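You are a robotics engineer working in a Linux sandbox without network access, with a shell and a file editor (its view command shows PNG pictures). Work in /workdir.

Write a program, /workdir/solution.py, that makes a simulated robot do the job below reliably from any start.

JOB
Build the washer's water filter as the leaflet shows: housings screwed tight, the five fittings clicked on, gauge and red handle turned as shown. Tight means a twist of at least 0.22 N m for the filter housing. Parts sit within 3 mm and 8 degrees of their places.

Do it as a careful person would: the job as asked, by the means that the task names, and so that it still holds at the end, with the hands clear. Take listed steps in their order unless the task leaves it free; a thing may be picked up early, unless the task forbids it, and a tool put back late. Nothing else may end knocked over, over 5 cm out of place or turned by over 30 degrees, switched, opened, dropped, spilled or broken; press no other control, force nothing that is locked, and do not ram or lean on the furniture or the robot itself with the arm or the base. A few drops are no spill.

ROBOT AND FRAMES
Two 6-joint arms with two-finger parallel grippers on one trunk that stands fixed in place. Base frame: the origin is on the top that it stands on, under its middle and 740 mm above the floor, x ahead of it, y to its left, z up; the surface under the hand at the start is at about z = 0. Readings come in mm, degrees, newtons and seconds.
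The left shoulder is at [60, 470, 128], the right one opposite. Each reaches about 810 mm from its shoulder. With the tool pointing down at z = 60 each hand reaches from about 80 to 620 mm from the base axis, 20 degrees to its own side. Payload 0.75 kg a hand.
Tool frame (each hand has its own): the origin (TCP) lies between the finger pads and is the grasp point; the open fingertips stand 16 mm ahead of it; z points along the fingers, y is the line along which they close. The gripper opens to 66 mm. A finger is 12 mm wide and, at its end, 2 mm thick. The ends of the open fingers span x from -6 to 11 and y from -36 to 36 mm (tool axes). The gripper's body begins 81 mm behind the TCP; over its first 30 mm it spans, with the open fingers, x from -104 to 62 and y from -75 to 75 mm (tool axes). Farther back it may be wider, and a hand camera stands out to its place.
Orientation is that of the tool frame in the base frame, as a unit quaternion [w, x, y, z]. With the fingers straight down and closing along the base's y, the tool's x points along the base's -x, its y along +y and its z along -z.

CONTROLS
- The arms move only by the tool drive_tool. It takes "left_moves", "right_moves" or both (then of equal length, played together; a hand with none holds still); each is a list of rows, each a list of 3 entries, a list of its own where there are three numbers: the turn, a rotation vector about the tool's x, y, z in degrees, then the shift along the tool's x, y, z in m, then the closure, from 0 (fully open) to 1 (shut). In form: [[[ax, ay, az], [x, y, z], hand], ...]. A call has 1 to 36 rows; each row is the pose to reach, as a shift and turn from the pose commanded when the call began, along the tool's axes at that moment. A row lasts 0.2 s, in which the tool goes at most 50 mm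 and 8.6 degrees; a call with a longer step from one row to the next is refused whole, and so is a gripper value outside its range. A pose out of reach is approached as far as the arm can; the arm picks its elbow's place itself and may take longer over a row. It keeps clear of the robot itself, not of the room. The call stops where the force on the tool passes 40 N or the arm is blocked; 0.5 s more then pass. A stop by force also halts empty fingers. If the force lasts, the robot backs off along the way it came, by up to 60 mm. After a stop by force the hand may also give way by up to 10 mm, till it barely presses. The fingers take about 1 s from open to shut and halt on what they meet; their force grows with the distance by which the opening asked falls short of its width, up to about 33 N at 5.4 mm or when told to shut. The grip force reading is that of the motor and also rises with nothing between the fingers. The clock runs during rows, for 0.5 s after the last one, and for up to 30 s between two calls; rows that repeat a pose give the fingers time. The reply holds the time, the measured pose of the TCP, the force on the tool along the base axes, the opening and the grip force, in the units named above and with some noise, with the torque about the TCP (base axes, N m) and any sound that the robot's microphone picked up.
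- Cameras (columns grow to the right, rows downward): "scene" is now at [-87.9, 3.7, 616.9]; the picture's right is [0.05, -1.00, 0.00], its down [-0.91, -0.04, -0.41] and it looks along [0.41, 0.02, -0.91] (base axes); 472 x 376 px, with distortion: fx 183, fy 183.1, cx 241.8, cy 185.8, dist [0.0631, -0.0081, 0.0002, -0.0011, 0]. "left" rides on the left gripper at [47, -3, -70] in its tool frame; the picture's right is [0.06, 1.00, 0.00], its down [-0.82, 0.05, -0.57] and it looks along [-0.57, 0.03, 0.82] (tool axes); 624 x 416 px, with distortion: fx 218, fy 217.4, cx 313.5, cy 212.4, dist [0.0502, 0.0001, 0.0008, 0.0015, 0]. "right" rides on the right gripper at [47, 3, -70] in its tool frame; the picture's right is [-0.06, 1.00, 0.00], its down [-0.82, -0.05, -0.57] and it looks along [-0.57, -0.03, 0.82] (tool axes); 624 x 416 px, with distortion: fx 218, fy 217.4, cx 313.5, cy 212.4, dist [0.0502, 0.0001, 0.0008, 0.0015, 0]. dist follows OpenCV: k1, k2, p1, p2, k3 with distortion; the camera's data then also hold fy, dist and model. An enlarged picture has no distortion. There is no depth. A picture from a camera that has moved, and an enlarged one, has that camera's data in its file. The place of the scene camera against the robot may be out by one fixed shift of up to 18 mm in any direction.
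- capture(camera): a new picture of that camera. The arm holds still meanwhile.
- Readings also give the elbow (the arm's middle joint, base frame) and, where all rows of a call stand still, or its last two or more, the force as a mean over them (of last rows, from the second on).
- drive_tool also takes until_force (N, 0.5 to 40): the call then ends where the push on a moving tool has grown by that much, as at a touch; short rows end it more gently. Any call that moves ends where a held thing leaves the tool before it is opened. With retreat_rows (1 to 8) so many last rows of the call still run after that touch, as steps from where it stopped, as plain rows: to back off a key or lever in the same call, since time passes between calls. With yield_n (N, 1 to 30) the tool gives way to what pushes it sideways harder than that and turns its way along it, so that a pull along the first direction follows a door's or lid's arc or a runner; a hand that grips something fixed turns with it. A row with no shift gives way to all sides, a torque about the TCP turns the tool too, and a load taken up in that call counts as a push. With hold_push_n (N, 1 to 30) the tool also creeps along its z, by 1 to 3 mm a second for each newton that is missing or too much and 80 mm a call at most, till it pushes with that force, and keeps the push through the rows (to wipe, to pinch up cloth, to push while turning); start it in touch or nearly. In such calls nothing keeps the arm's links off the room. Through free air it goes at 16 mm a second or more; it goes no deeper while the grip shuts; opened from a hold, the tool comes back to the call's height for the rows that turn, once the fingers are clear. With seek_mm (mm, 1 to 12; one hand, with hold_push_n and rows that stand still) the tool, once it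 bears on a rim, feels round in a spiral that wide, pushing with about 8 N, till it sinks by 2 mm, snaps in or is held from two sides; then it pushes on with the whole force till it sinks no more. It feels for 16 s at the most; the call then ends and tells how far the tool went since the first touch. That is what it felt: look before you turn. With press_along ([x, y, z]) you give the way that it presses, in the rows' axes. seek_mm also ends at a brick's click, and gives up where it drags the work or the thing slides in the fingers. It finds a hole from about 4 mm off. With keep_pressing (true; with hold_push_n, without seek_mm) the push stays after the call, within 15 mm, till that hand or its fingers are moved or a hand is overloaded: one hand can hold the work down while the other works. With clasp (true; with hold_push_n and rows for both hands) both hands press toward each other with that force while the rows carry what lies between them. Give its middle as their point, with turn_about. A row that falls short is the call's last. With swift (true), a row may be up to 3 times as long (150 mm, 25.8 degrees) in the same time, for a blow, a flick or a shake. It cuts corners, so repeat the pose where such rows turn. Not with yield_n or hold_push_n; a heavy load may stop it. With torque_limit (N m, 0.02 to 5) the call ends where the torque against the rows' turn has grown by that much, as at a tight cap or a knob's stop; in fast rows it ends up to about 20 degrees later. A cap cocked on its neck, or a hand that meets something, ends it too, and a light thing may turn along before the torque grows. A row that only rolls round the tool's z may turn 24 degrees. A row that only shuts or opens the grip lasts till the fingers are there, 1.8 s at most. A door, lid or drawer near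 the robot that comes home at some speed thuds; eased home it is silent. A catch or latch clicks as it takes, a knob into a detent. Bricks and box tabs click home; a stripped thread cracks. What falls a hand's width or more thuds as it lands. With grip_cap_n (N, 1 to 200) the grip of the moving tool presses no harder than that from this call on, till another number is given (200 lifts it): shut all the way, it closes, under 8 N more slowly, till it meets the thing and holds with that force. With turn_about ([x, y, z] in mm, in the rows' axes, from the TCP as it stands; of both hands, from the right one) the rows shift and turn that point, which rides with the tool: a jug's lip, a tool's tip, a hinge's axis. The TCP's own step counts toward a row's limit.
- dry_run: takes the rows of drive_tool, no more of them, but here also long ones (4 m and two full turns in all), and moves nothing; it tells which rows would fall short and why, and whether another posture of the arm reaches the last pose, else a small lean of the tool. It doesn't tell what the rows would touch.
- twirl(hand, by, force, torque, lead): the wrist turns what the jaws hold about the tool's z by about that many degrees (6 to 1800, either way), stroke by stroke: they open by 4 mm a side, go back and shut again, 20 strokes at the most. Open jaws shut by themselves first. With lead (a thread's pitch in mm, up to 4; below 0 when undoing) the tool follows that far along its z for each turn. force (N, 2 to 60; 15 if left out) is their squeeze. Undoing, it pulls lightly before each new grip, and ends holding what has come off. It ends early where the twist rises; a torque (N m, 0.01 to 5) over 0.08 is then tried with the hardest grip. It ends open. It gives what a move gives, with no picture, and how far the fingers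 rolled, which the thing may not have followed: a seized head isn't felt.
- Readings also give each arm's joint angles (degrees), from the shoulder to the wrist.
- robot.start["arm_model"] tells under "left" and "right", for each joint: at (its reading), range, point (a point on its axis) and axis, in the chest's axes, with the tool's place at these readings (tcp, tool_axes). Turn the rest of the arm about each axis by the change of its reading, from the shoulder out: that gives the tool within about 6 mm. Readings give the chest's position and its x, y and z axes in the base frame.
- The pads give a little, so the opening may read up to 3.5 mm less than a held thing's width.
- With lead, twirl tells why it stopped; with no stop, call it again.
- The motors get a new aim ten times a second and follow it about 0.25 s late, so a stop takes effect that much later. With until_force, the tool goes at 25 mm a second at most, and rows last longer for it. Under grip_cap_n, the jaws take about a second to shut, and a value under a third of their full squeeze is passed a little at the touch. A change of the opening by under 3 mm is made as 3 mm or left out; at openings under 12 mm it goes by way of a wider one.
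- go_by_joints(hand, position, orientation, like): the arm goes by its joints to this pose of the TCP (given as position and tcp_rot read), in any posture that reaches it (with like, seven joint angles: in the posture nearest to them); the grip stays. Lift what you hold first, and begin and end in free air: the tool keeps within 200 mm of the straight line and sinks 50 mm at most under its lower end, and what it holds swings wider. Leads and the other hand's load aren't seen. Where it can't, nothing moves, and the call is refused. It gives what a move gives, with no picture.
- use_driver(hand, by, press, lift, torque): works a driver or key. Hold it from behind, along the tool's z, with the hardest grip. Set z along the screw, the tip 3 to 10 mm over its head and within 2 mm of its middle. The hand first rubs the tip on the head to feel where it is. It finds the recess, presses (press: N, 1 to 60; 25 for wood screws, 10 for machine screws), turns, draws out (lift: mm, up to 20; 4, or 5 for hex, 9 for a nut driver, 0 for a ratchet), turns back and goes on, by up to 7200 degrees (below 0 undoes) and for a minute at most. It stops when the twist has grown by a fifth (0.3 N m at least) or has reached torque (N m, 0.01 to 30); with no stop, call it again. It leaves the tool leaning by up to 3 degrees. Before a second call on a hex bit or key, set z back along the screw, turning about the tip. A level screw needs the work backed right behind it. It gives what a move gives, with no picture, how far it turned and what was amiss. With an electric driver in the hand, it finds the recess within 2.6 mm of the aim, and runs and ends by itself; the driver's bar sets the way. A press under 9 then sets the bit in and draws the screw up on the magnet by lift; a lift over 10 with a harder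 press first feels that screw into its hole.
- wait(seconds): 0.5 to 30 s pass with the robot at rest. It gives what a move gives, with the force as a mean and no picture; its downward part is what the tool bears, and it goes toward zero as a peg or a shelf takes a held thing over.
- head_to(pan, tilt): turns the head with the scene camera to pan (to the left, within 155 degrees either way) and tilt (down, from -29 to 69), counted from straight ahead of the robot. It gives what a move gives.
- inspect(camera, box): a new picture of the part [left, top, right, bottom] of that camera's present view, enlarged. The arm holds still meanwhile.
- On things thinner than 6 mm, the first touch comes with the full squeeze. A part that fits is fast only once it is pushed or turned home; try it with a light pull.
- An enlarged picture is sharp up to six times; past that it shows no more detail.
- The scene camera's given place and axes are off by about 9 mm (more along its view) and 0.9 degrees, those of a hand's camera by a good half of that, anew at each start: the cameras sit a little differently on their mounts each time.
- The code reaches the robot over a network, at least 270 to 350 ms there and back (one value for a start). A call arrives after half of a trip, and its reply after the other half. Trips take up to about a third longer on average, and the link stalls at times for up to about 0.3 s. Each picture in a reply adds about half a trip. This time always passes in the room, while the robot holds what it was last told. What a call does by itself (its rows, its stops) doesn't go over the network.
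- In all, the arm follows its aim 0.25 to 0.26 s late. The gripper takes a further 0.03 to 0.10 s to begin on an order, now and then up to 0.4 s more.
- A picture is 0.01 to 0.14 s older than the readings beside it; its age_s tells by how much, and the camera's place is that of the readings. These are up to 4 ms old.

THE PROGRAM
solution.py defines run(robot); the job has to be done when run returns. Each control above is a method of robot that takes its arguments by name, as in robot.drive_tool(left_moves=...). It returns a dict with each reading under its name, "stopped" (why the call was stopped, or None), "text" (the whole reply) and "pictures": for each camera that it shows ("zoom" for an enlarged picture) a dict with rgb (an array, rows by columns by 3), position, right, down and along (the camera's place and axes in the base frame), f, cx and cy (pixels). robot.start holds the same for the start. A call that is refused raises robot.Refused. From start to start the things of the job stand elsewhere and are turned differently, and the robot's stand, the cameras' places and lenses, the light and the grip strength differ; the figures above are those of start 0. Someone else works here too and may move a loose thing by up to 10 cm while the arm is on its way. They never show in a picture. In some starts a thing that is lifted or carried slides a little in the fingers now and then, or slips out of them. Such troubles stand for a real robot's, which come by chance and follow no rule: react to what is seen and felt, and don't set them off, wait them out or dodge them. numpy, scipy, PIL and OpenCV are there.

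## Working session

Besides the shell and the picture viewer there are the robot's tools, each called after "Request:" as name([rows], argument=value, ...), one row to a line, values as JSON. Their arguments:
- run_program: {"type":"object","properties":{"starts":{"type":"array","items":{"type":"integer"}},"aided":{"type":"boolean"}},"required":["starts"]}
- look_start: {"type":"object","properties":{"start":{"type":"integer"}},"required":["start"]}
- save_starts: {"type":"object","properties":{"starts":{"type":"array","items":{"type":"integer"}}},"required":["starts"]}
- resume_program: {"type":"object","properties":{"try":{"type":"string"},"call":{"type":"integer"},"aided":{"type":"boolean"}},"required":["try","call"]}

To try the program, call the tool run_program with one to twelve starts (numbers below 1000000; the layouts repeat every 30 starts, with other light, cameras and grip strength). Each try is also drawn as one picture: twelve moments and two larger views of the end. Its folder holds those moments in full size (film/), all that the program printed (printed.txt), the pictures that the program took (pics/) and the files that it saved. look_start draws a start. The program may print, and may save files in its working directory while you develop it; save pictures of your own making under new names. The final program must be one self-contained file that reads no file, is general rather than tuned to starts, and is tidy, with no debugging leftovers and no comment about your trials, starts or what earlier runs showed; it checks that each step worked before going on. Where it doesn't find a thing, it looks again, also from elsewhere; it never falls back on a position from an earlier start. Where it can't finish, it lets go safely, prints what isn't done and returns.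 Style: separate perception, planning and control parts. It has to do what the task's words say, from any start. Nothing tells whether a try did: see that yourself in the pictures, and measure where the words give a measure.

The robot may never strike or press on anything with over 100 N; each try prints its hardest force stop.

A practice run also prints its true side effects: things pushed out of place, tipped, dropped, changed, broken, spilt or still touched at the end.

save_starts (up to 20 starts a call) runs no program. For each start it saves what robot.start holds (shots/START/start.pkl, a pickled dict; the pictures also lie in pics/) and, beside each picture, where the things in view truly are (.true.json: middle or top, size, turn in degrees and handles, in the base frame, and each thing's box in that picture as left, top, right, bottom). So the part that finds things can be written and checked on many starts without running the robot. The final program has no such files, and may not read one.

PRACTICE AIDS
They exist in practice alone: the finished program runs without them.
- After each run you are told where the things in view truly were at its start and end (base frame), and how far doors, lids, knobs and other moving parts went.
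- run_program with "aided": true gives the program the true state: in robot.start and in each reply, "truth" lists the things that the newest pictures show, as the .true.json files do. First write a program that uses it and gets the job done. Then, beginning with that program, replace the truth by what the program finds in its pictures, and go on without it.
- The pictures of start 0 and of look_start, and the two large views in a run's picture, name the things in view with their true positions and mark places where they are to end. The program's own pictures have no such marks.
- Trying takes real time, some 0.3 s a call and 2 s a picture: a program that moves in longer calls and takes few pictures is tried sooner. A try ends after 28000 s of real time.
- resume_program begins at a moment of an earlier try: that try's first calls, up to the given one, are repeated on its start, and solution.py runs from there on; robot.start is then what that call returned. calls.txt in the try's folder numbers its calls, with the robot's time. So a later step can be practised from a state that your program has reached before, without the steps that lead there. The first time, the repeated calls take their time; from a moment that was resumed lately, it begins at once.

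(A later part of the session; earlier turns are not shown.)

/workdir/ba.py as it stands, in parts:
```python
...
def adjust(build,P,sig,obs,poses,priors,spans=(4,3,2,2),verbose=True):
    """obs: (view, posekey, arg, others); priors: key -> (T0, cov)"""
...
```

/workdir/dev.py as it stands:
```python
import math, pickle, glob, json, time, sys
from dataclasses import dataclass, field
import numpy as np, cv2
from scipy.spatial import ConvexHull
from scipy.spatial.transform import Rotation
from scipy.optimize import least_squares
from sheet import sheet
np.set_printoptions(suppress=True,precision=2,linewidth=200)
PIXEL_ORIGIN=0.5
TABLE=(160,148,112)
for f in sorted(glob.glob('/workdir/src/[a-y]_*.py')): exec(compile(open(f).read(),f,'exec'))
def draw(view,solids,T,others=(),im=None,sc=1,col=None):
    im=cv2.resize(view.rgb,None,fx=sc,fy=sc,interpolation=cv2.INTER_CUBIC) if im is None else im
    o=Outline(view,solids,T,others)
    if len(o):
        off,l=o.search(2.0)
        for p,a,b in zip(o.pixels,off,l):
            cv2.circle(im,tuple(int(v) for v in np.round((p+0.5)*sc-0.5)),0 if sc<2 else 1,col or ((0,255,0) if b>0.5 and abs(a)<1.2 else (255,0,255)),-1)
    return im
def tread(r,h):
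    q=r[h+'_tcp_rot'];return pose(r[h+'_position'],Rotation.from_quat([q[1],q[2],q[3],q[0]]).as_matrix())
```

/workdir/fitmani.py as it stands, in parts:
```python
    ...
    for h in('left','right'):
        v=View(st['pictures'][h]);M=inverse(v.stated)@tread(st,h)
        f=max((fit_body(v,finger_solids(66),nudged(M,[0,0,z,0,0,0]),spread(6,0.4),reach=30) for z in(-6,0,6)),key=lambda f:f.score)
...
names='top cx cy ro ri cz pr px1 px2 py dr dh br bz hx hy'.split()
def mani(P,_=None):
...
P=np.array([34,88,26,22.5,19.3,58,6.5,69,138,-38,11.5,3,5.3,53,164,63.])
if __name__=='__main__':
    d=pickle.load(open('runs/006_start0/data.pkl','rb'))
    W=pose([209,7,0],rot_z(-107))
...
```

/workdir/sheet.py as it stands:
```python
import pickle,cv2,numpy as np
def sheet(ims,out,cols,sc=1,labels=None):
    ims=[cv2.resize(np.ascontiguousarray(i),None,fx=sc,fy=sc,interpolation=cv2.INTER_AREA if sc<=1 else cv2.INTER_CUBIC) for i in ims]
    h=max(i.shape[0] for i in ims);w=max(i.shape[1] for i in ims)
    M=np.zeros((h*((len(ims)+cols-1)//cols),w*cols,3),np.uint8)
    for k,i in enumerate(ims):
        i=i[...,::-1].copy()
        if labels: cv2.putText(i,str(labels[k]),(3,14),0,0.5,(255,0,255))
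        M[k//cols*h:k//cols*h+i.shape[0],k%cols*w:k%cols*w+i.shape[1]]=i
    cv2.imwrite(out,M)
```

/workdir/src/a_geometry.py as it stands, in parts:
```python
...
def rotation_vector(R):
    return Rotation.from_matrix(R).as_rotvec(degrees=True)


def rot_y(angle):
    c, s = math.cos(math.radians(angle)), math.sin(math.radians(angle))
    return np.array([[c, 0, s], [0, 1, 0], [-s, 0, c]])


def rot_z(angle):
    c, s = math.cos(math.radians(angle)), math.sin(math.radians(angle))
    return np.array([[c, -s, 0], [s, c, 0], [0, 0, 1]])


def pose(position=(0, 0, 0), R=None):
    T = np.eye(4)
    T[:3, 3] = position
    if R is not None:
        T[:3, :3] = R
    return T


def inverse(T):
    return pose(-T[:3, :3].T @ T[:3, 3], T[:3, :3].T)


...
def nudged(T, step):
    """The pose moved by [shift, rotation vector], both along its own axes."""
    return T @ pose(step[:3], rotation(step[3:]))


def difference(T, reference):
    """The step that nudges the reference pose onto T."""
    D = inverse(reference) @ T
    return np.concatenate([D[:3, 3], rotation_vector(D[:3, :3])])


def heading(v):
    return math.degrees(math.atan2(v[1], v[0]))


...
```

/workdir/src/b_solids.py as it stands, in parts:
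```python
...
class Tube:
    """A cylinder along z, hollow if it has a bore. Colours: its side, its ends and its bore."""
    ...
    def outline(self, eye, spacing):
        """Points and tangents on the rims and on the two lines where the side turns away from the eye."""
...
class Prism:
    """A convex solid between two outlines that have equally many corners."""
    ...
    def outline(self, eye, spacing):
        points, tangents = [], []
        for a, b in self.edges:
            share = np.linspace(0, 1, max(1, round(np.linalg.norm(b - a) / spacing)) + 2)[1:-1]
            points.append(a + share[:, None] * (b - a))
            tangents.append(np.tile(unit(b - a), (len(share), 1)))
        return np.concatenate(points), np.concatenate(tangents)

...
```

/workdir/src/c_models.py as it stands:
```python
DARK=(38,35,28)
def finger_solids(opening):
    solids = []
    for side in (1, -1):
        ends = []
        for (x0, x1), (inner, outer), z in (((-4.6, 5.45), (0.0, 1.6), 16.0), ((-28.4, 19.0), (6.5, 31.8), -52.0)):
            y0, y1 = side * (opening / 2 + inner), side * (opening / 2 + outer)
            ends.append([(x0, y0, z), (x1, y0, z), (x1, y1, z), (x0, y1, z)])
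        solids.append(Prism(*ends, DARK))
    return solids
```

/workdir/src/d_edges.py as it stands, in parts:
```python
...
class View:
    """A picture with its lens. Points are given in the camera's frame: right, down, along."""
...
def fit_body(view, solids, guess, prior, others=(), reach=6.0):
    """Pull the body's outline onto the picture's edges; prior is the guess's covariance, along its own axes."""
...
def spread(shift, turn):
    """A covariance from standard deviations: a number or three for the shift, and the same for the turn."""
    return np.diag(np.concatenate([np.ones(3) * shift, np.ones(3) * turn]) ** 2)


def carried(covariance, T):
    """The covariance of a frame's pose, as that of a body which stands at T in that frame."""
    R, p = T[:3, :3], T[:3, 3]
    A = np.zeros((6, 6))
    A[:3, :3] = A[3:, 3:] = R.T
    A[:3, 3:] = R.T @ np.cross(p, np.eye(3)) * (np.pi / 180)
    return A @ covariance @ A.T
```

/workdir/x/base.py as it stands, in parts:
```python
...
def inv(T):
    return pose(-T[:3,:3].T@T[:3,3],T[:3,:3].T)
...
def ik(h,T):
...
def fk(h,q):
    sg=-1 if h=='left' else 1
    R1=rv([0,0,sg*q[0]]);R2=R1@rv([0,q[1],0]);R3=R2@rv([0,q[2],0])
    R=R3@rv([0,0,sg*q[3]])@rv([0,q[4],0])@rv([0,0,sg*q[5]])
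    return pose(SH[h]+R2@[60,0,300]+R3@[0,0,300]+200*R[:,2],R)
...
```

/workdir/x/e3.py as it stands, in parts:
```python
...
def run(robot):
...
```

View /workdir/v/e.png

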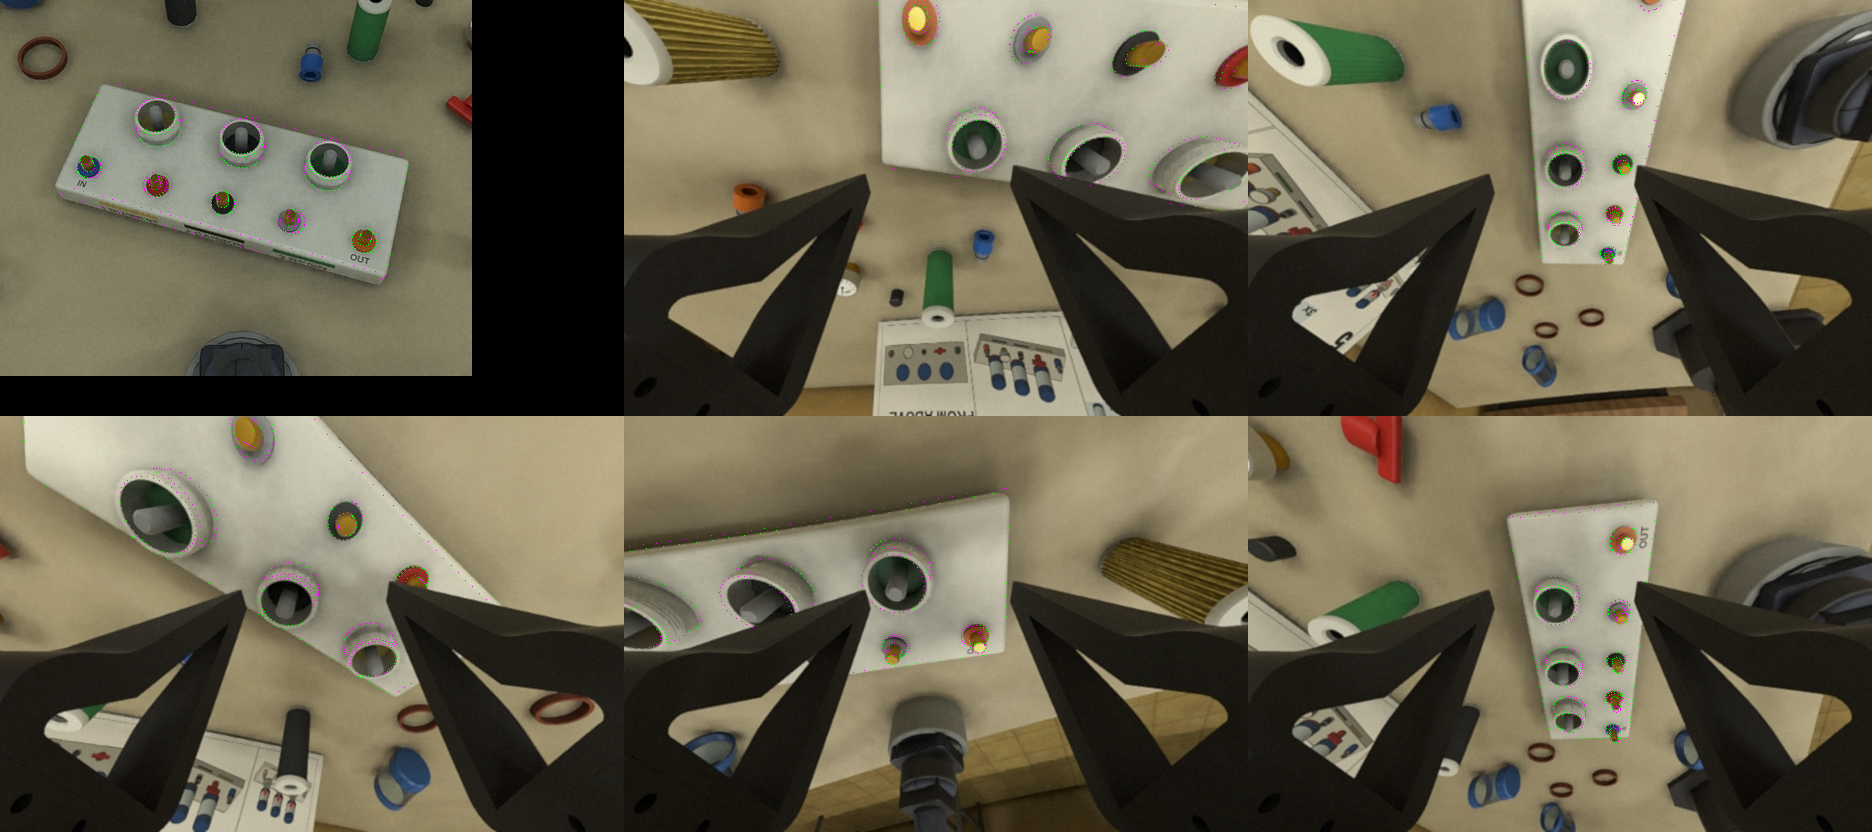

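```bash
cd /workdir; sed -i 's/(-4.6, 5.45)/(-1.9, 8.15)/; s/(-28.4, 19.0)/(-25.7, 21.7)/' src/c_models.py; cat > fitmani2.py <<'EOF'
src=open('fitmani.py').read()
exec(open('ba.py').read());exec(src[src.index('WHITE='):src.index("if __name__")])
def mount(st,h):
    v=View(st['pictures'][h]);M=inverse(v.stated)@tread(st,h)
    return max((fit_body(v,finger_solids(66),nudged(M,[0,0,z,0,0,0]),spread(6,0.4),reach=30) for z in(-6,0,6)),key=lambda f:f.score).pose
def load(run,P,zoom=True):
    d=pickle.load(open(f'runs/{run}/data.pkl','rb'));t=d['start']['truth'][0]
    W=pose(t['centre'][:2]+[0],rot_z(t['yaw']));Mo={h:mount(d['start'],h) for h in('left','right')}
    obs=[];poses={};pri={}
    for i,p in enumerate(d['pics']):
        if p['cam']=='scene' and i!=1: continue
        v=View(p);G=inverse(v.stated)@W
        oth=[(finger_solids(66),Mo[p['cam']])] if p['cam']!='scene' else []
        if p['tag']=='z':
            if zoom: obs.append((v,i-1,None,oth))
            continue
        f=fit_body(v,mani(P),G,carried(spread(12,3),G),oth,reach=36)
        poses[i]=f.pose;pri[i]=(G,carried(spread(12,3),G));obs.append((v,i,None,oth))
    return d,W,Mo,obs,poses,pri
if __name__=='__main__':
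  for run in('006_start0','006_start7'):
    d,W,Mo,obs,poses,pri=load(run,P)
    sig=np.full(len(P),3.);sig[names.index('hx')]=0.01;P[names.index('hx')]=164.3;sig[0]=0.01
    P,s=adjust(mani,P,sig,obs,poses,pri,spans=(4,3,2,2,1.5,1.5))
    print(dict(zip(names,P.round(2).tolist())))
  sheet([draw(v,mani(P),poses[k],o) for v,k,_,o in obs if v.f[0]>300][1:7],'v/e.png',3,1)
EOF
time python3 fitmani2.py
```

```text
score 0.74 0.19
{'top': 34.0, 'cx': 88.3, 'cy': 27.34, 'ro': 21.33, 'ri': 18.47, 'cz': 56.72, 'pr': 6.5, 'px1': 66.26, 'px2': 138.39, 'py': -36.58, 'dr': 10.91, 'dh': 4.58, 'br': 5.8, 'bz': 51.1, 'hx': 164.3, 'hy': 63.13}
score 0.72 0.19
{'top': 34.0, 'cx': 87.87, 'cy': 27.3, 'ro': 21.07, 'ri': 18.4, 'cz': 56.84, 'pr': 6.5, 'px1': 65.9, 'px2': 137.81, 'py': -36.4, 'dr': 10.86, 'dh': 4.99, 'br': 5.88, 'bz': 50.94, 'hx': 164.3, 'hy': 63.15}
real	0m27.337s
user	0m47.795s
sys	0m1.010s
```

View /workdir/v/e.png

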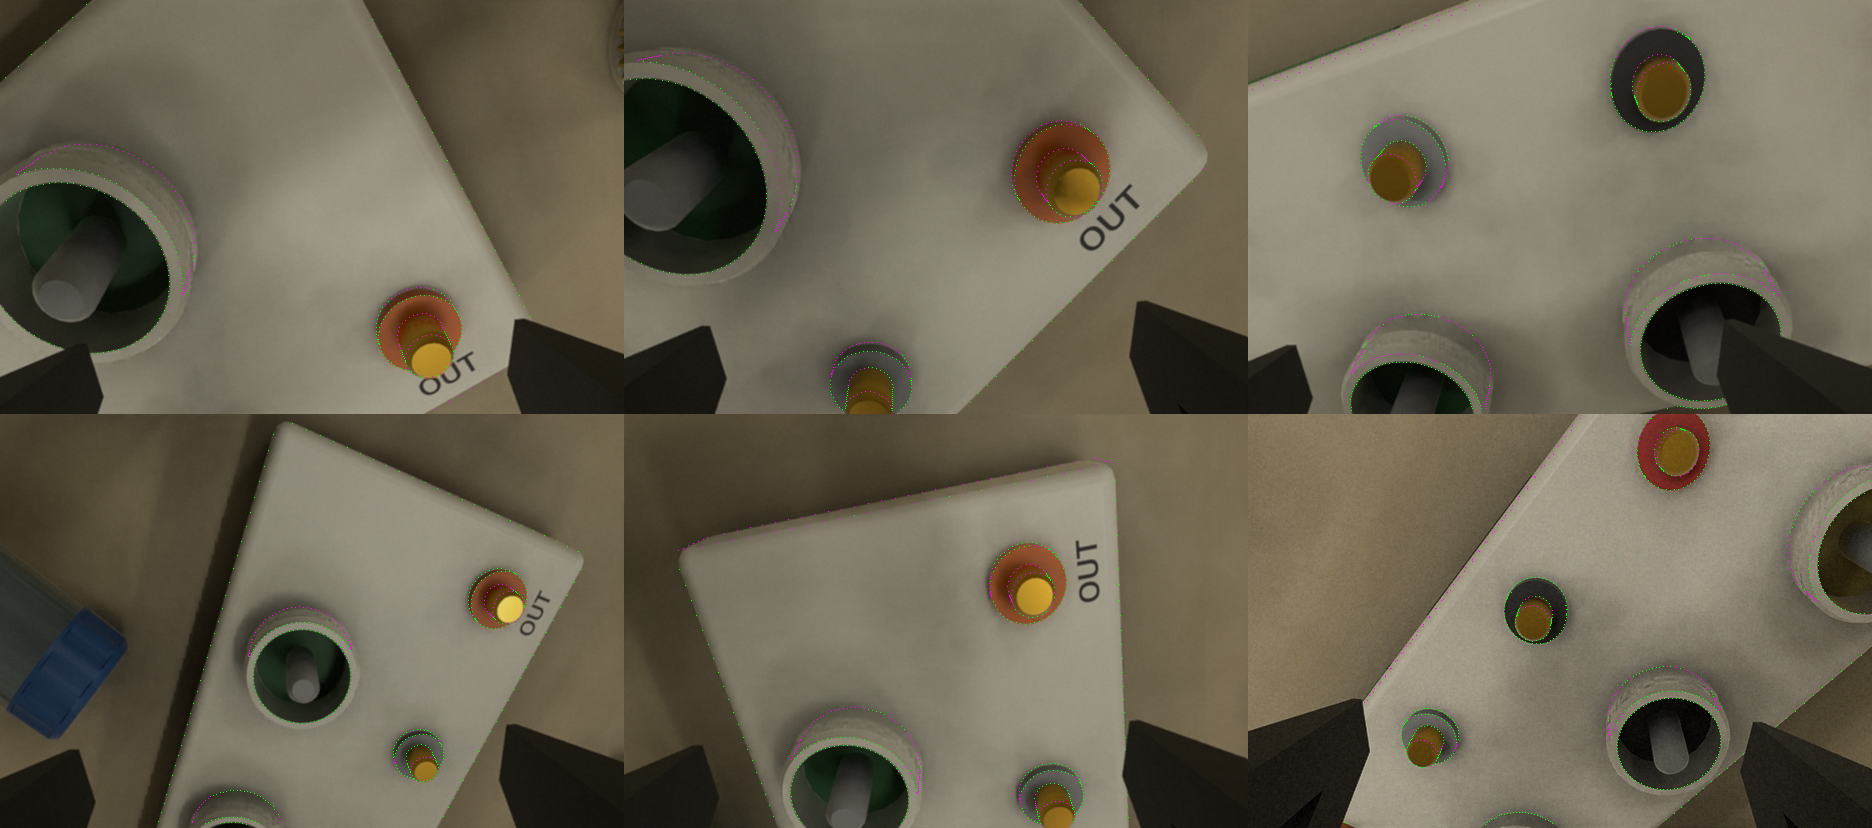

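```bash
cd /workdir; cat > fitmani3.py <<'EOF'
exec(open('fitmani2.py').read().split("if __name__=='__main__':\n  for")[0])
names='top cx cy pz ri cz pr px1 px2 py dr dh br bz hx hy ez z0 pr2'.split()
def mani(P,_=None):
    top,cx,cy,pz,ri,cz,pr,px1,px2,py,dr,dh,br,bz,hx,hy,ez,z0,pr2=P
    S=[box((-hx,hx),(-hy,hy),(z0,ez),(140,135,112),WHITE,weight=0.3)]
    for k in range(3):
        at=((k-1)*cx,cy)
        S+=[Tube(22,ez,cz,(178,177,157),WHITE,ri,(75,72,58),at),Tube(ri,top,top+1,FLOOR[k],at=at,weight=0),Tube(pr,top,pz-3,(95,95,85),(100,100,90),at=at),Tube(pr2,pz-3,pz,(100,100,90),(130,130,122),at=at)]
    for k,x in enumerate((-px2,-px1,0,px1,px2)):
        S+=[Tube(dr,top,top+dh,tuple(0.8*c for c in DISC[k]),DISC[k],at=(x,py)),Tube(br,top+dh,bz,(135,92,22),BRASS,at=(x,py))]
    return S
P=np.array([36,88,27.5,68,18.5,57,6.5,66,138,-36.5,11,3,5.8,51,164.3,63.1,34,0,5])
if __name__=='__main__':
  for run in('006_start0','006_start7'):
    d,W,Mo,obs,poses,pri=load(run,P)
    sig=np.full(len(P),3.)
    for n,v in(('cx',88),('pz',68)): sig[names.index(n)]=0.01;P[names.index(n)]=v
    P,s=adjust(mani,P,sig,obs,poses,pri,spans=(3,2,2,1.5,1.5))
    print(dict(zip(names,P.round(2).tolist())))
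EOF
time python3 fitmani3.py
```

```text
score 0.87 0.73
{'top': 36.85, 'cx': 88.0, 'cy': 28.17, 'pz': 68.0, 'ri': 18.39, 'cz': 57.59, 'pr': 6.1, 'px1': 65.98, 'px2': 137.93, 'py': -35.83, 'dr': 10.93, 'dh': 3.82, 'br': 5.89, 'bz': 52.52, 'hx': 164.43, 'hy': 63.54, 'ez': 33.88, 'z0': -0.5, 'pr2': 5.94}
score 0.81 0.17
{'top': 37.25, 'cx': 88.0, 'cy': 27.99, 'pz': 68.0, 'ri': 18.38, 'cz': 58.23, 'pr': 6.1, 'px1': 65.98, 'px2': 137.95, 'py': -35.97, 'dr': 10.95, 'dh': 3.84, 'br': 5.89, 'bz': 53.08, 'hx': 164.75, 'hy': 63.84, 'ez': 33.77, 'z0': -0.61, 'pr2': 6.14}
real	0m30.080s
user	0m53.325s
sys	0m0.835s
```

```bash
cd /workdir; cat > armdata.py <<'EOF'
exec(open('fitmani3.py').read().split("if __name__=='__main__':\n  for")[0])
P=np.array([35.5,88,28,66.5,18.4,56.4,6.1,66,138,-36,10.95,3.8,5.9,51.3,164.6,63.7,32.3,-2,6.05])
out={}
for run in('006_start0','006_start7','005_start0','005_start7','005_start13'):
    d,W,Mo,obs,poses,pri=load(run,P,False)
    L=[]
    for v,i,_,oth in obs:
        p=d['pics'][i];h=p['cam']
        if h=='scene' or (run[:3]=='005' and h=='left'): continue
        f=fit_body(v,mani(P),poses[i],carried(spread(12,3),poses[i]),oth,reach=3)
        if f.score<0.7: print('bad',run,i,f.score);continue
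        L.append(dict(h=h,q=np.array(p['state'][h+'_joint angles'])[[0,1,3,4,5,6]],read=tread(p['state'],h),cmd=p['cmd'][h],fit=f.pose,info=f.information,force=p['state'][h+'_wrist_force'],torque=p['state'][h+'_wrist_torque'],nom=inverse(v.stated)@tread(p['state'],h)))
    out[run]=(W,Mo,L)
pickle.dump(out,open('armdata.pkl','wb'))
EOF
python3 armdata.py; cat > armlook.py <<'EOF'
exec(open('dev.py').read())
import importlib.util
sp=importlib.util.spec_from_file_location('b','x/base.py');b=importlib.util.module_from_spec(sp);sp.loader.exec_module(b)
out=pickle.load(open('armdata.pkl','rb'))
W,Mo,L=out['006_start0']
for e in L:
    h=e['h']
    if h!='right': continue
    T=W@inverse(e['fit'])@Mo[h];qr=b.ik(h,e['read'])
    print(qr.round(0),(b.ik(h,T)-qr).round(1),(qr-b.ik(h,e['cmd'])).round(1),(T[:3,3]-e['read'][:3,3]).round(1),np.sqrt(np.diag(np.linalg.inv(e['info']))).max().round(1))
EOF
python3 armlook.py
```

```text
[68.  8. 96.  0. 77. 72.] [ 0.5  0.1 -0.3 -0.5  0.5  2.9] [-0.4  0.1  0.9  0.2  0.2 -0.6] [-1.5  0.2  0.4] 0.3
[ 69.  21.  68.  -0.  93. -10.] [ 0.3  0.5 -0.9 -0.5  1.1  2.5] [-0.1  0.5  0.6 -0.   0.1  0.5] [-0.4  0.1  0.7] 0.5
[73. 31. 65.  0. 85. 47.] [ 0.2  0.2 -0.2 -0.7  0.4  2.6] [-0.1  0.4  0.6  0.1  0.3 -0.2] [ 0.3 -0.7 -0.7] 0.3
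[ 68.  11.  99.  -0.  73. -92.] [ 0.2  0.2 -0.4 -0.6  0.7  2.6] [ 0.3  2.2 -0.1 -0.1  0.1  0.4] [ 0.2 -0.8  0.5] 0.3
[70.  4. 97. -0. 81. -4.] [ 0.3  0.4 -0.7 -0.5  1.1  2.7] [-0.2  2.   0.9 -0.  -0.4 -0.4] [-0.6 -0.2  1.5] 0.5
[ 67.  18.  80.  -0.  82. -84.] [ 0.2  0.4 -0.6 -0.6  0.8  2.5] [ 0.1 -0.1  1.4 -0.  -0.2  0.3] [ 0.6 -0.5  0.2] 0.3
[69. 18. 72.  0. 92. -2.] [ 0.3  0.5 -0.9 -0.6  1.1  2.6] [-0.1  2.1  1.   0.1 -0.3  0. ] [-0.2 -0.   0.8] 0.5
[ 72.  13.  96.   0.  74. -72.] [ 0.1  0.2 -0.2 -0.3  0.5  2.4] [-0.2  2.3 -0.7  0.1  0.7  0.1] [ 0.4 -0.9 -0.2] 0.2
[ 74.  16.  89.   0.  76. -44.] [ 0.3  0.3 -0.4 -0.7  0.7  2.7] [-0.1  0.3  0.6  0.2  0.1 -0.5] [ 0.2 -0.6 -0.1] 0.3
[ 69.  21.  69.  -0.  90. -19.] [ 0.2  0.4 -0.7 -0.4  0.9  2.5] [ 0.3  0.2  1.  -0.2 -0.5 -0.2] [ 0.1 -0.4  0.4] 0.5
[ 63.  14.  80.  -0.  89. -80.] [ 0.2  0.4 -0.7 -0.6  1.   2.5] [ 0.2  2.3  0.1 -0.1 -0.1  0.3] [ 0.  -0.4  1.2] 0.6
[74. 23. 76. -0. 82. 79.] [ 0.3  0.1 -0.1 -0.7  0.3  2.6] [-0.1  0.2  0.9 -0.  -0.1 -0.3] [-0.1 -0.4 -0.5] 0.3
[70. 14. 78. -0. 90. 15.] [ 0.3  0.4 -0.7 -0.5  0.9  2.6] [ 0.3  2.4 -0.2 -0.   0.   0.5] [-0.3 -0.1  0.7] 0.5
[ 71.  20.  73.  -0.  88. -34.] [ 0.1  0.3 -0.4 -0.4  0.6  2.5] [-0.2  0.2  0.9 -0.1  0.1  0.4] [ 0.2 -0.4 -0.1] 0.4
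[75. 24. 68. -0. 89. 38.] [ 0.3  0.5 -0.5 -0.6  0.7  2.7] [-0.  -0.1  1.4 -0.2 -0.5 -0.1] [-0.3 -0.2 -1.2] 0.4
[ 62.  13.  76.  -0.  93. -61.] [ 0.2  0.4 -0.7 -0.5  0.9  2.4] [ 0.4  2.2  0.4 -0.1 -0.5  0.4] [ 0.1 -0.3  1.1] 0.6
[ 82.  33.  58. -14. 103. -50.] [ 0.2  0.4 -0.5 -0.6  0.7  2.5] [-0.1  0.7  0.4  0.4 -0.1  0.1] [ 0.2 -0.4 -0.3] 0.4
[ 67.  26.  61.   5. 113.  17.] [ 0.1  0.4 -0.8 -0.1  1.1  2.7] [ 0.1  2.2  0.1 -0.4 -0.3 -0.5] [-0.6 -0.3  1.5] 0.5
[68. 18. 71.  8. 98. 59.] [ 0.4  0.4 -0.7 -0.6  0.8  2.7] [-0.1  2.6 -0.4 -0.1  0.3 -0.1] [-0.8  0.1  0.5] 0.5
[ 68.   6.  96.   0.  79. -26.] [ 0.1  0.3 -0.4 -0.4  0.8  2.6] [ 0.1  2.  -0.1  0.2  0.1  0.3] [ 0.2 -0.7  0.4] 0.4
[ 70.  24.  63.  -0.  95. -91.] [ 0.   0.3 -0.5 -0.3  0.6  2.3] [-0.1  0.1  1.1 -0.1 -0.1  0.2] [ 0.5 -0.4 -0.2] 0.4
[69. 26. 67.  4. 97. 21.] [ 0.2  0.3 -0.5 -0.4  0.8  2.6] [ 0.2  0.2  0.  -0.2 -0.3 -0.4] [-0.  -0.8  0.1] 0.4
```

```bash
cd /workdir; cat > armlook.py <<'EOF'
exec(open('dev.py').read())
import importlib.util
sp=importlib.util.spec_from_file_location('b','x/base.py');b=importlib.util.module_from_spec(sp);sp.loader.exec_module(b)
out=pickle.load(open('armdata.pkl','rb'))
def grav(q):
    a=np.radians(q[1]+11.3);e=np.radians(q[1]+q[2]);w=np.sin(e)*np.cos(np.radians(q[4]))+np.cos(e)*np.sin(np.radians(q[4]))*np.cos(np.radians(q[3]))
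    return np.array([np.sin(a)+0.75*np.sin(e)+.15*w,np.sin(e)+.25*w,w])
for run,(W,Mo,L) in out.items():
  for h in('right','left'):
    E=[e for e in L if e['h']==h]
    if not E: continue
    for e in E: e['qr']=b.ik(h,e['read'])
    def model(x,e):
        q=e['qr']+x[:6];q[[1,2,4]]+=x[6:9]*(grav(e['qr'])-[1.2,1,0])
        return b.fk(h,q)@inverse(b.fk(h,e['qr']))@e['read']
    def res(x,raw=False):
        r=[];M=nudged(Mo[h],x[9:15]);Wm=nudged(W,[x[15],x[16],x[17],0,0,x[18]])
        for e in E:
            T=model(x,e);D=difference(T,Wm@inverse(e['fit'])@M);r.append(D)
        r=np.array(r)
        if raw: return r
        return np.r_[(r/[.4,.4,.4,.15,.15,.15]).ravel(),x[:6]/3,x[6:9]/2,x[9:12]/2,x[12:15]/.6,x[15:]/[.3,.3,1,.3]]
    s=least_squares(res,np.zeros(19));r=res(s.x,True)
    print(run,h,'off',s.x[:6].round(1),'g',s.x[6:9].round(1),'mount',s.x[9:15].round(1),'W',s.x[15:].round(1),'rms',r.std(0).round(2))
    D=np.array([difference(W@inverse(e['fit'])@Mo[h],e['read']) for e in E]);print('    raw',D.mean(0).round(1),D.std(0).round(1))
EOF
python3 armlook.py
```

```text
006_start0 right off [ 0.2  0.4 -0.3 -0.5  0.3  2.1] g [ 0.2 -0.7 -0.4] mount [-0.5 -0.   1.1  0.   0.  -0.1] W [ 0.1  0.  -1.1  0.3] rms [0.32 0.25 0.52 0.11 0.13 0.07]
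    raw [ 0.5  0.1 -0.3  0.2  0.4  2.3] [0.4 0.3 0.7 0.5 0.4 0.1]
006_start0 left off [ 0.7  0.2 -0.3 -0.3 -0.6  3.1] g [ 0.2 -0.  -0.7] mount [-0.5 -0.1  0.5 -0.1 -0.2  0.1] W [ 0.5  0.4  0.3 -0.3] rms [0.28 0.39 0.44 0.12 0.14 0.12]
    raw [-0.6 -2.6  0.3 -0.  -0.2 -2.7] [3.8 2.7 0.7 0.5 0.4 0.1]
006_start7 right off [ 0.1  0.9 -0.7 -1.9  1.8 -0.1] g [-0.3 -0.9 -0.3] mount [-0.6  0.1  1.6  0.2 -0.   0. ] W [ 0.5 -0.2 -2.3 -0.1] rms [0.47 0.4  0.47 0.16 0.13 0.09]
    raw [ 2.9 -3.  -0.7  0.6  1.6 -0.4] [3.6 2.9 0.6 1.7 1.3 0.3]
006_start7 left off [-1.5 -0.4  0.1  3.1  1.1  3.3] g [ 0.  -0.8  0.3] mount [-0.7  0.  -0.5 -0.1  0.1  0.1] W [-0.  -0.1 -1.5  0.8] rms [0.26 0.32 0.26 0.07 0.09 0.06]
    raw [ 2.4  1.8 -4.4  1.6  0.5 -4.2] [2.5 3.1 1.  1.3 2.4 0.6]
005_start0 right off [ 0.2  0.5 -0.3 -0.5  0.4  2.2] g [ 0.1 -0.5 -0.4] mount [-0.5 -0.1  1.6  0.1  0.1 -0.1] W [-0.   0.  -0.8  0.2] rms [0.27 0.31 0.43 0.09 0.12 0.08]
    raw [ 0.5  0.1 -0.2  0.2  0.4  2.3] [0.2 0.4 0.6 0.5 0.4 0.1]
005_start7 right off [ 0.1  0.9 -0.7 -1.9  1.8 -0.2] g [-0.3 -0.8 -0.1] mount [-0.6  0.   1.5  0.2 -0.   0. ] W [ 0.6 -0.3 -2.3  0. ] rms [0.48 0.41 0.51 0.14 0.14 0.09]
    raw [ 3.  -3.  -0.7  0.6  1.6 -0.4] [3.7 2.9 0.7 1.7 1.3 0.3]
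005_start13 right off [ 0.5  0.9 -0.1 -2.6  0.5 -1. ] g [-0.2 -0.9 -0.1] mount [-0.3 -0.1  1.1  0.1 -0.   0. ] W [ 0.8 -0.3 -3.  -0.3] rms [0.56 0.61 0.52 0.13 0.14 0.1 ]
    raw [ 1.  -3.2  2.1  1.2  1.3 -1.8] [3.9 1.7 0.6 1.5 1.7 0.4]
```

```bash
cd /workdir
cat > stiff.py <<'EOF'
exec(open('dev.py').read())
import importlib.util
sp=importlib.util.spec_from_file_location('b','x/base.py');b=importlib.util.module_from_spec(sp);sp.loader.exec_module(b)
def jac(h,q):
    T=b.fk(h,q);J=[]
    for e in np.eye(6):
        U=b.fk(h,q+1e-3*e);J.append(np.r_[(U[:3,3]-T[:3,3])/1000/np.radians(1e-3),rotation_vector(U[:3,:3]@T[:3,:3].T)/1e-3])
    return np.array(J).T
def grav(q):
    a=np.radians(q[1]+11.3);e=np.radians(q[1]+q[2]);w=np.sin(e)*np.cos(np.radians(q[4]))+np.cos(e)*np.sin(np.radians(q[4]))*np.cos(np.radians(q[3]))
    return np.array([np.sin(a),np.sin(e),w,np.sin(e)*np.sin(np.radians(q[4]))*np.sin(np.radians(q[3]))])
for run in('006_start0','006_start7','007_start0'):
  d=pickle.load(open(f'runs/{run}/data.pkl','rb'))
  for h in('right','left'):
    A=[];prev=None
    for n,k,r,cmd in d['log']:
        if h+'_position' not in r: continue
        q=b.ik(h,tread(r,h));c=b.ik(h,cmd[h])
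        if n=='drive_tool' and h+'_moves' in k and prev is not None:
            tau=jac(h,q).T@np.r_[r[h+'_wrist_force'],r[h+'_wrist_torque']]
            A.append(np.r_[q-c,tau,grav(q),q-prev,len(k[h+'_moves'])])
        prev=q
    A=np.array(A);print(run,h,len(A))
    for j in range(6):
        g={1:[12,13,14],2:[13,14],4:[14],3:[15]}.get(j,[])
        X=np.column_stack([A[:,6+j]]+[A[:,i] for i in g]+([np.ones(len(A))] if not g else []));c=np.linalg.lstsq(X,A[:,j],rcond=None)[0]
        m=(abs(A[:,16+j])>0.25)
        X2=np.column_stack([np.sign(A[:,16+j]),X[:,1:]])[m];c2=np.linalg.lstsq(X2,A[m,j],rcond=None)[0]
        print('  ',j,'deg/Nm,grav',c,'rms',np.std(X@c-A[:,j]).round(2),'| fric',c2,np.std(X2@c2-A[m,j]).round(2))
    if run=='006_start7' and h=='right': break
EOF
python3 stiff.py
```

```text
006_start0 right 81
   0 deg/Nm,grav [0.24 0.01] rms 0.15 | fric [-0.17  0.04] 0.09
   1 deg/Nm,grav [-0.14 -6.58  4.32 -7.03] rms 0.63 | fric [-1.14  1.57  0.5   0.33] 0.15
   2 deg/Nm,grav [ 0.14  0.29 -0.52] rms 0.27 | fric [-0.53  0.38  0.19] 0.23
   3 deg/Nm,grav [-0.08 -1.66] rms 0.1 | fric [-0.07 -1.33] 0.14
   4 deg/Nm,grav [-0.06  1.02] rms 0.22 | fric [-0.22  0.1 ] 0.17
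   5 deg/Nm,grav [4.77 0.05] rms 0.17 | fric [-0.27  0.05] 0.16
006_start0 left 24
   0 deg/Nm,grav [ 0.27 -0.04] rms 0.19 | fric [-0.17 -0.05] 0.14
   1 deg/Nm,grav [-0.34 -0.94  2.03 -0.51] rms 0.91 | fric [-0.96 -0.08  1.28 -0.39] 0.28
   2 deg/Nm,grav [ 0.1   0.43 -0.04] rms 0.47 | fric [-0.38  0.43  0.29] 0.49
   3 deg/Nm,grav [-0.22 -0.42] rms 0.11 | fric [-0.06 -0.26] 0.17
   4 deg/Nm,grav [-0.06  0.73] rms 0.33 | fric [-0.22  0.09] 0.3
   5 deg/Nm,grav [ 6.23 -0.03] rms 0.23 | fric [-0.26 -0.06] 0.18
006_start7 right 81
   0 deg/Nm,grav [ 0.24 -0.1 ] rms 0.16 | fric [-0.17 -0.  ] 0.11
   1 deg/Nm,grav [-0.09 -6.13  4.04 -6.7 ] rms 0.65 | fric [-1.08  1.52  0.43 -0.03] 0.14
   2 deg/Nm,grav [ 0.14  0.28 -0.63] rms 0.25 | fric [-0.41  0.42  0.16] 0.23
   3 deg/Nm,grav [ 0.15 -0.18] rms 0.12 | fric [-0.18  0.28] 0.09
   4 deg/Nm,grav [-0.08  0.58] rms 0.22 | fric [-0.18  0.2 ] 0.19
   5 deg/Nm,grav [3.56 0.05] rms 0.17 | fric [-0.21 -0.01] 0.16
007_start0 right 18
   0 deg/Nm,grav [-0.05  0.  ] rms 0.28 | fric [-0.03  0.01] 0.3
   1 deg/Nm,grav [ 0.26  0.76  0.81 -0.11] rms 0.56 | fric [-0.72  0.7   1.   -0.6 ] 0.25
   2 deg/Nm,grav [0.2  0.42 0.34] rms 0.26 | fric [-0.51  0.31  0.45] 0.37
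   3 deg/Nm,grav [-1.25  0.68] rms 0.32 | fric [-0.04 -0.4 ] 0.47
   4 deg/Nm,grav [-0.06  0.22] rms 0.37 | fric [-0.4   0.05] 0.21
   5 deg/Nm,grav [0.03 0.12] rms 0.48 | fric [-0.07  0.14] 0.54
007_start0 left 13
   0 deg/Nm,grav [-0.1   0.07] rms 0.38 | fric [-0.42  0.09] 0.29
   1 deg/Nm,grav [-0.98  0.72  1.21 -1.45] rms 0.51 | fric [-0.76  1.3   0.8  -1.17] 0.11
   2 deg/Nm,grav [0.18 0.46 0.32] rms 0.25 | fric [-0.5   0.33  0.75] 0.33
   3 deg/Nm,grav [-0.24 -1.3 ] rms 0.13 | fric [-0.1  -1.22] 0.17
   4 deg/Nm,grav [-0.03 -0.  ] rms 0.31 | fric [-0.29 -0.79] 0.25
   5 deg/Nm,grav [-2.1  0.1] rms 0.44 | fric [-0.39  0.06] 0.41
```

```bash
cd /workdir; cat > src/c_models.py <<'EOF'
# ======================================================================================
# Models of the things (z runs from a part's mouth to its top) and of the gripper
# ======================================================================================

TABLE = (160, 148, 112)
WHITE, GREY, BLACK, DARK = (190, 190, 170), (115, 115, 105), (38, 38, 34), (38, 35, 28)
BLUE, ORANGE, RED, BRASS = (45, 85, 140), (205, 100, 25), (170, 35, 30), (150, 105, 25)
GREEN, YELLOW, RUBBER = (45, 100, 45), (130, 110, 45), (135, 70, 55)

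PLATE_TOP, DISC_TOP, PEG_TOP, CUP_TOP, PIN_TOP = 34.0, 38.0, 51.0, 55.0, 68.0
PEGS = [(x, -36.0) for x in (-138.0, -66.0, 0.0, 66.0, 138.0)]
CUPS = [(x, 28.0) for x in (-88.0, 0.0, 88.0)]


def shade(colour, share):
    return tuple(share * c for c in colour)


def manifold_solids():
    solids = [box((-164.6, 164.6), (-63.7, 63.7), (-3.0, PLATE_TOP - 3), (140, 135, 112), WHITE, weight=0.3)]
    for at, floor in zip(CUPS, ((95, 85, 40), (30, 30, 27), (28, 55, 28))):
        solids += [Tube(22.0, PLATE_TOP - 3, CUP_TOP, shade(WHITE, 0.93), WHITE, 18.4, (75, 72, 58), at),
                   Tube(18.4, PLATE_TOP, PLATE_TOP + 1, floor, at=at, weight=0),
                   Tube(6.1, PLATE_TOP, PIN_TOP - 2.8, (97, 97, 87), (130, 130, 122), at=at)]
    for at, disc in zip(PEGS, (BLUE, RED, BLACK, (125, 125, 118), (205, 100, 40))):
        solids += [Tube(10.95, PLATE_TOP, DISC_TOP, shade(disc, 0.8), disc, at=at),
                   Tube(5.9, DISC_TOP, PEG_TOP - 1, shade(BRASS, 0.9), BRASS, at=at)]
    return solids


def finger_solids(opening):
    solids = []
    for side in (1, -1):
        ends = []
        for (x0, x1), (inner, outer), z in (((-1.4, 8.65), (0.0, 1.6), 16.0), ((-25.2, 22.2), (6.5, 31.8), -52.0)):
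            y0, y1 = side * (opening / 2 + inner), side * (opening / 2 + outer)
            ends.append([(x0, y0, z), (x1, y0, z), (x1, y1, z), (x0, y1, z)])
        solids.append(Prism(*ends, DARK))
    return solids


MANIFOLD = manifold_solids()
EOF
cat > src/e_kinematics.py <<'EOF'
# ======================================================================================
# The arms' kinematics, and what the pictures tell about their errors
# ======================================================================================

HANDS = ("left", "right")
UPPER_ARM, FOREARM, HAND_LENGTH = np.array([60.0, 0.0, 300.0]), 300.0, 200.0


class Linkage:
    """An arm of six joints: waist, shoulder, elbow, forearm roll, wrist pitch and wrist roll."""

    def __init__(self, start, hand):
        model = start["arm_model"][hand]
        self.shoulder = np.array(model["point"][1]) + UP * start["chest position"][2]
        self.sense = float(np.sign(model["axis"][0][2]))
        self.limits = np.array(model["range"], float)[[0, 1, 3, 4, 5, 6]]

    def chain(self, q):
        """Elbow, wrist and tool pose."""
        upper = rot_z(self.sense * q[0]) @ rot_y(q[1])
        fore = upper @ rot_y(q[2])
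        R = fore @ rot_z(self.sense * q[3]) @ rot_y(q[4]) @ rot_z(self.sense * q[5])
        elbow = self.shoulder + upper @ UPPER_ARM
        wrist = elbow + FOREARM * fore[:, 2]
        return elbow, wrist, pose(wrist + HAND_LENGTH * R[:, 2], R)

    def tool(self, q):
        return self.chain(q)[2]

    def joints(self, T):
        """The elbow-up joint angles for a tool pose, or None beyond the arm's length."""
        wrist = T[:3, 3] - HAND_LENGTH * T[:3, 2] - self.shoulder
        upper, crook = np.linalg.norm(UPPER_ARM), heading(UPPER_ARM[[2, 0]])
        cosine = (wrist @ wrist - upper ** 2 - FOREARM ** 2) / (2 * upper * FOREARM)
        if abs(cosine) > 1:
            return None
        bend, waist = math.acos(cosine), heading(wrist)
        lean = heading((wrist[2], math.hypot(*wrist[:2])))
        shoulder = lean - heading((upper + FOREARM * cosine, FOREARM * math.sin(bend))) - crook
        elbow = math.degrees(bend) + crook
        R = (rot_z(waist) @ rot_y(shoulder + elbow)).T @ T[:3, :3]
        roll, spin = heading(R[:2, 2]), heading((-R[2, 0], R[2, 1]))
        pitch = heading((R[2, 2], math.hypot(R[0, 2], R[1, 2])))
        return np.array([self.sense * waist, shoulder, elbow, self.sense * roll, pitch, self.sense * spin])

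    def slack(self, q):
        """Degrees to the nearest joint limit, the stretched elbow or the straight wrist."""
        if q is None:
            return -90.0
        return min((q - self.limits[:, 0]).min(), (self.limits[:, 1] - q).min(), q[2] - 22, q[4] - 15, 110 - abs(q[3]))

    def jacobian(self, q):
        """Shift and turn of the tool along the base's axes for each degree of each joint."""
        T = self.tool(q)
        moved = [self.tool(q + 0.01 * e) for e in np.eye(6)]
        return np.array([[*(U - T)[:3, 3], *rotation_vector(U[:3, :3] @ T[:3, :3].T)] for U in moved]).T / 0.01


def gravity_load(q):
    """The weight's moment about each joint, in shares of a typical one."""
    upper, fore, roll, pitch = np.radians([q[1] + 11.3, q[1] + q[2], q[3], q[4]])
    hand = math.sin(fore) * math.cos(pitch) + math.cos(fore) * math.sin(pitch) * math.cos(roll)
    tip = math.cos(fore) * math.sin(pitch) + math.sin(fore) * math.cos(pitch) * math.cos(roll)
    return np.array([0, math.sin(upper) + 0.6 * math.sin(fore) + 0.15 * hand, math.sin(fore) + 0.25 * hand,
                     -math.sin(fore) * math.sin(pitch) * math.sin(roll), tip, 0])


def tool_reading(reply, hand):
    w, x, y, z = reply[hand + "_tcp_rot"]
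    return pose(reply[hand + "_position"], Rotation.from_quat([x, y, z, w]).as_matrix())


class Calibration:
    """Joint offsets, gravity flex and camera mounts of both arms, the head camera's error and the manifold's
    place, estimated together from all sightings of the manifold by an iterated Kalman filter."""

    ARM = {"left": slice(0, 18), "right": slice(18, 36)}
    HEAD, PLACE = slice(36, 42), slice(42, 45)
    WOBBLE = spread(0.4, 0.13)

    def __init__(self, start):
        self.arms = {hand: Linkage(start, hand) for hand in HANDS}
        self.nominal = {hand: inverse(tool_reading(start, hand)) @ View(start["pictures"][hand]).stated
                        for hand in HANDS}
        arm = [0.7, 0.7, 0.7, 2.5, 2.0, 3.0] + [0.01, 0.4, 0.6, 0.8, 0.6, 0.01] + [6, 6, 6, 0.5, 0.5, 0.5]
        self.prior = np.diag(np.array(2 * arm + [12, 12, 15, 0.8, 0.8, 0.8] + [300, 300, 90]) ** 2.0)
        self.origin = np.zeros(45)
        self.state, self.covariance, self.sightings = self.origin.copy(), self.prior.copy(), []

    def flex(self, hand, q, state=None):
        """True joint angles less those read."""
        errors = (self.state if state is None else state)[self.ARM[hand]]
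        return errors[:6] + errors[6:12] * (gravity_load(q) - [0, 1.1, 1.0, 0, 0, 0])

    def true_tool(self, hand, reading, state=None):
        q = self.arms[hand].joints(reading)
        return reading if q is None else self.arms[hand].tool(q + self.flex(hand, q, state))

    def read_joints(self, hand, T):
        """The joint readings at which the tool truly has this pose."""
        q = self.arms[hand].joints(T)
        return None if q is None else q - self.flex(hand, q - self.flex(hand, q))

    def mount(self, hand, state=None):
        """The hand camera's pose in the tool's frame."""
        return nudged(self.nominal[hand], (self.state if state is None else state)[self.ARM[hand]][12:])

    def camera(self, name, stated, state=None):
        state = self.state if state is None else state
        if name not in HANDS:
            return nudged(stated, state[self.HEAD])
        return self.true_tool(name, stated @ inverse(self.nominal[name]), state) @ self.mount(name, state)

    def manifold(self, state=None):
        x, y, yaw = (self.state if state is None else state)[self.PLACE]
        return pose((x, y, 0), rot_z(yaw))

    def linearise(self, predict, state):
        T = predict(state)
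        return T, np.array([difference(predict(state + 0.01 * e), T) for e in np.eye(len(state))]).T / 0.01

    def expect(self, predict):
        """A predicted pose with its covariance."""
        T, J = self.linearise(predict, self.state)
        return T, J @ self.covariance @ J.T

    def manifold_in(self, name, stated):
        return lambda state: inverse(self.camera(name, stated, state)) @ self.manifold(state)

    def tool_in(self, hand):
        return lambda state: inverse(self.mount(hand, state))

    def absorb(self, predict, fit, noise, about):
        """One Kalman step, linearised about the given state."""
        T, J = self.linearise(predict, about)
        noise = noise + np.linalg.inv(fit.information + 1e-6 * np.eye(6))
        surprise = difference(fit.pose, T) - J @ (self.state - about)
        gain = self.covariance @ J.T @ np.linalg.inv(J @ self.covariance @ J.T + noise)
        keep = np.eye(len(about)) - gain @ J
        self.state = self.state + gain @ surprise
        self.covariance = keep @ self.covariance @ keep.T + gain @ noise @ gain.T

    def update(self, predict, fit, noise):
        self.sightings.append((predict, fit, noise))
        self.absorb(predict, fit, noise, self.state)

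    def refit(self):
        """Go through all sightings again, now linearised about the best estimate."""
        about, self.state, self.covariance = self.state, self.origin.copy(), self.prior.copy()
        for sighting in self.sightings:
            self.absorb(*sighting, about)

    def place_manifold(self, T, doubt=(25, 25, 4)):
        """Start the manifold's place afresh."""
        self.state[self.PLACE] = self.origin[self.PLACE] = [*T[:2, 3], heading(T[:2, 0])]
        self.covariance[self.PLACE, :] = self.covariance[:, self.PLACE] = 0
        self.covariance[self.PLACE, self.PLACE] = np.diag(np.square(doubt))
EOF
sed -i '/^TABLE=/d' dev.py
cat > caltest.py <<'EOF'
exec(open('ba.py').read())
def calib(run,tags=('cal',),n=99,verbose=False):
    d=pickle.load(open(f'runs/{run}/data.pkl','rb'));st=d['start'];t=st['truth'][0]
    C=Calibration(st);C.place_manifold(pose(np.r_[t['centre'][:2],0]+[5,-5,0],rot_z(t['yaw']+1)))
    for h in HANDS:
        v=View(st['pictures'][h]);G,cov=C.expect(C.tool_in(h))
        f=max((fit_body(v,finger_solids(66),nudged(G,[0,0,z,0,0,0]),cov,reach=30) for z in(-6,0,6)),key=lambda f:f.score)
        C.update(C.tool_in(h),f,spread(0.3,0.1))
    cnt={h:0 for h in HANDS};errs=[]
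    for p in d['pics']:
        if p['tag'] not in tags: continue
        h=p['cam'];v=View(p);pr=C.manifold_in(h,v.stated);G,cov=C.expect(pr);noise=carried(C.WOBBLE,G)
        f=fit_body(v,MANIFOLD,G,4*(cov+noise),[(finger_solids(66),inverse(C.mount(h)))],reach=36 if cnt[h]<3 else 8)
        cam=C.camera(h,v.stated);e=difference(C.manifold()@inverse(f.pose)@inverse(C.mount(h)),cam@inverse(C.mount(h)))
        if cnt[h]>=n: errs.append(e)
        elif f.score>0.6: C.update(pr,f,noise)
        cnt[h]+=1
        if cnt[h]==min(n,8): C.refit()
        if verbose: print(h,round(f.score,2),e)
    C.refit();print(run,C.state[C.PLACE],t['centre'],t['yaw'],np.sqrt(np.mean(np.square(errs),0)) if errs else '')
    for h in HANDS: print('  ',C.state[C.ARM[h]])
    return C,d
if __name__=='__main__':
    for run in('006_start0','006_start7'):
        for n in(6,12): calib(run,n=n)
EOF
time python3 caltest.py
```

```text
006_start0 [ 212.68    5.15 -106.95] [209.0, 7.0, 34.0] -107.0 [0.32 0.28 0.21 0.04 0.09 0.05]
   [ 0.3   0.51 -0.46 -0.31 -0.81  3.05  0.   -0.01  0.02 -0.    0.01  0.   -1.13  3.69  4.54  0.12  0.06  0.08]
   [-0.28  0.21 -0.01 -0.64  0.36  2.12  0.    0.13 -0.06 -0.   -0.03  0.   -0.15  0.78 -5.19 -0.1  -0.37 -0.18]
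006_start0 [ 212.32    5.13 -107.01] [209.0, 7.0, 34.0] -107.0 [0.27 0.2  0.19 0.03 0.06 0.06]
   [ 0.34  0.54 -0.53 -0.3  -0.75  3.03  0.    0.01  0.12  0.02 -0.4   0.   -1.02  3.77  4.61  0.19  0.06  0.08]
   [-0.24  0.17  0.07 -0.6   0.32  2.23  0.    0.13 -0.17 -0.02  0.    0.   -0.16  0.85 -5.15 -0.09 -0.37 -0.17]
006_start7 [270.14 -27.68 -89.82] [275.0, -26.0, 34.0] -90.0 [0.25 0.17 0.27 0.04 0.07 0.04]
   [ -0.83  -0.45  -0.06   3.05   1.26   3.76   0.     0.02   0.    -0.02   0.03   0.     1.79  -2.88 -11.58  -0.21   0.23   0.08]
   [ 0.38  0.2   0.01 -1.72  1.78 -0.11  0.   -0.04  0.01 -0.   -0.    0.    3.56 -6.85 -2.35  0.23  0.32  0.22]
006_start7 [269.39 -27.75 -89.83] [275.0, -26.0, 34.0] -90.0 [0.16 0.17 0.28 0.04 0.06 0.03]
   [ -0.77  -0.51   0.14   3.08   1.13   3.75   0.     0.04   0.     0.02   0.06   0.     1.64  -2.71 -12.04  -0.23   0.27   0.04]
   [ 0.46  0.12  0.12 -1.72  1.75 -0.03  0.    0.   -0.1  -0.01  0.01  0.    3.58 -6.85 -2.38  0.25  0.33  0.22]
real	0m9.449s
user	0m9.376s
sys	0m0.368s
```

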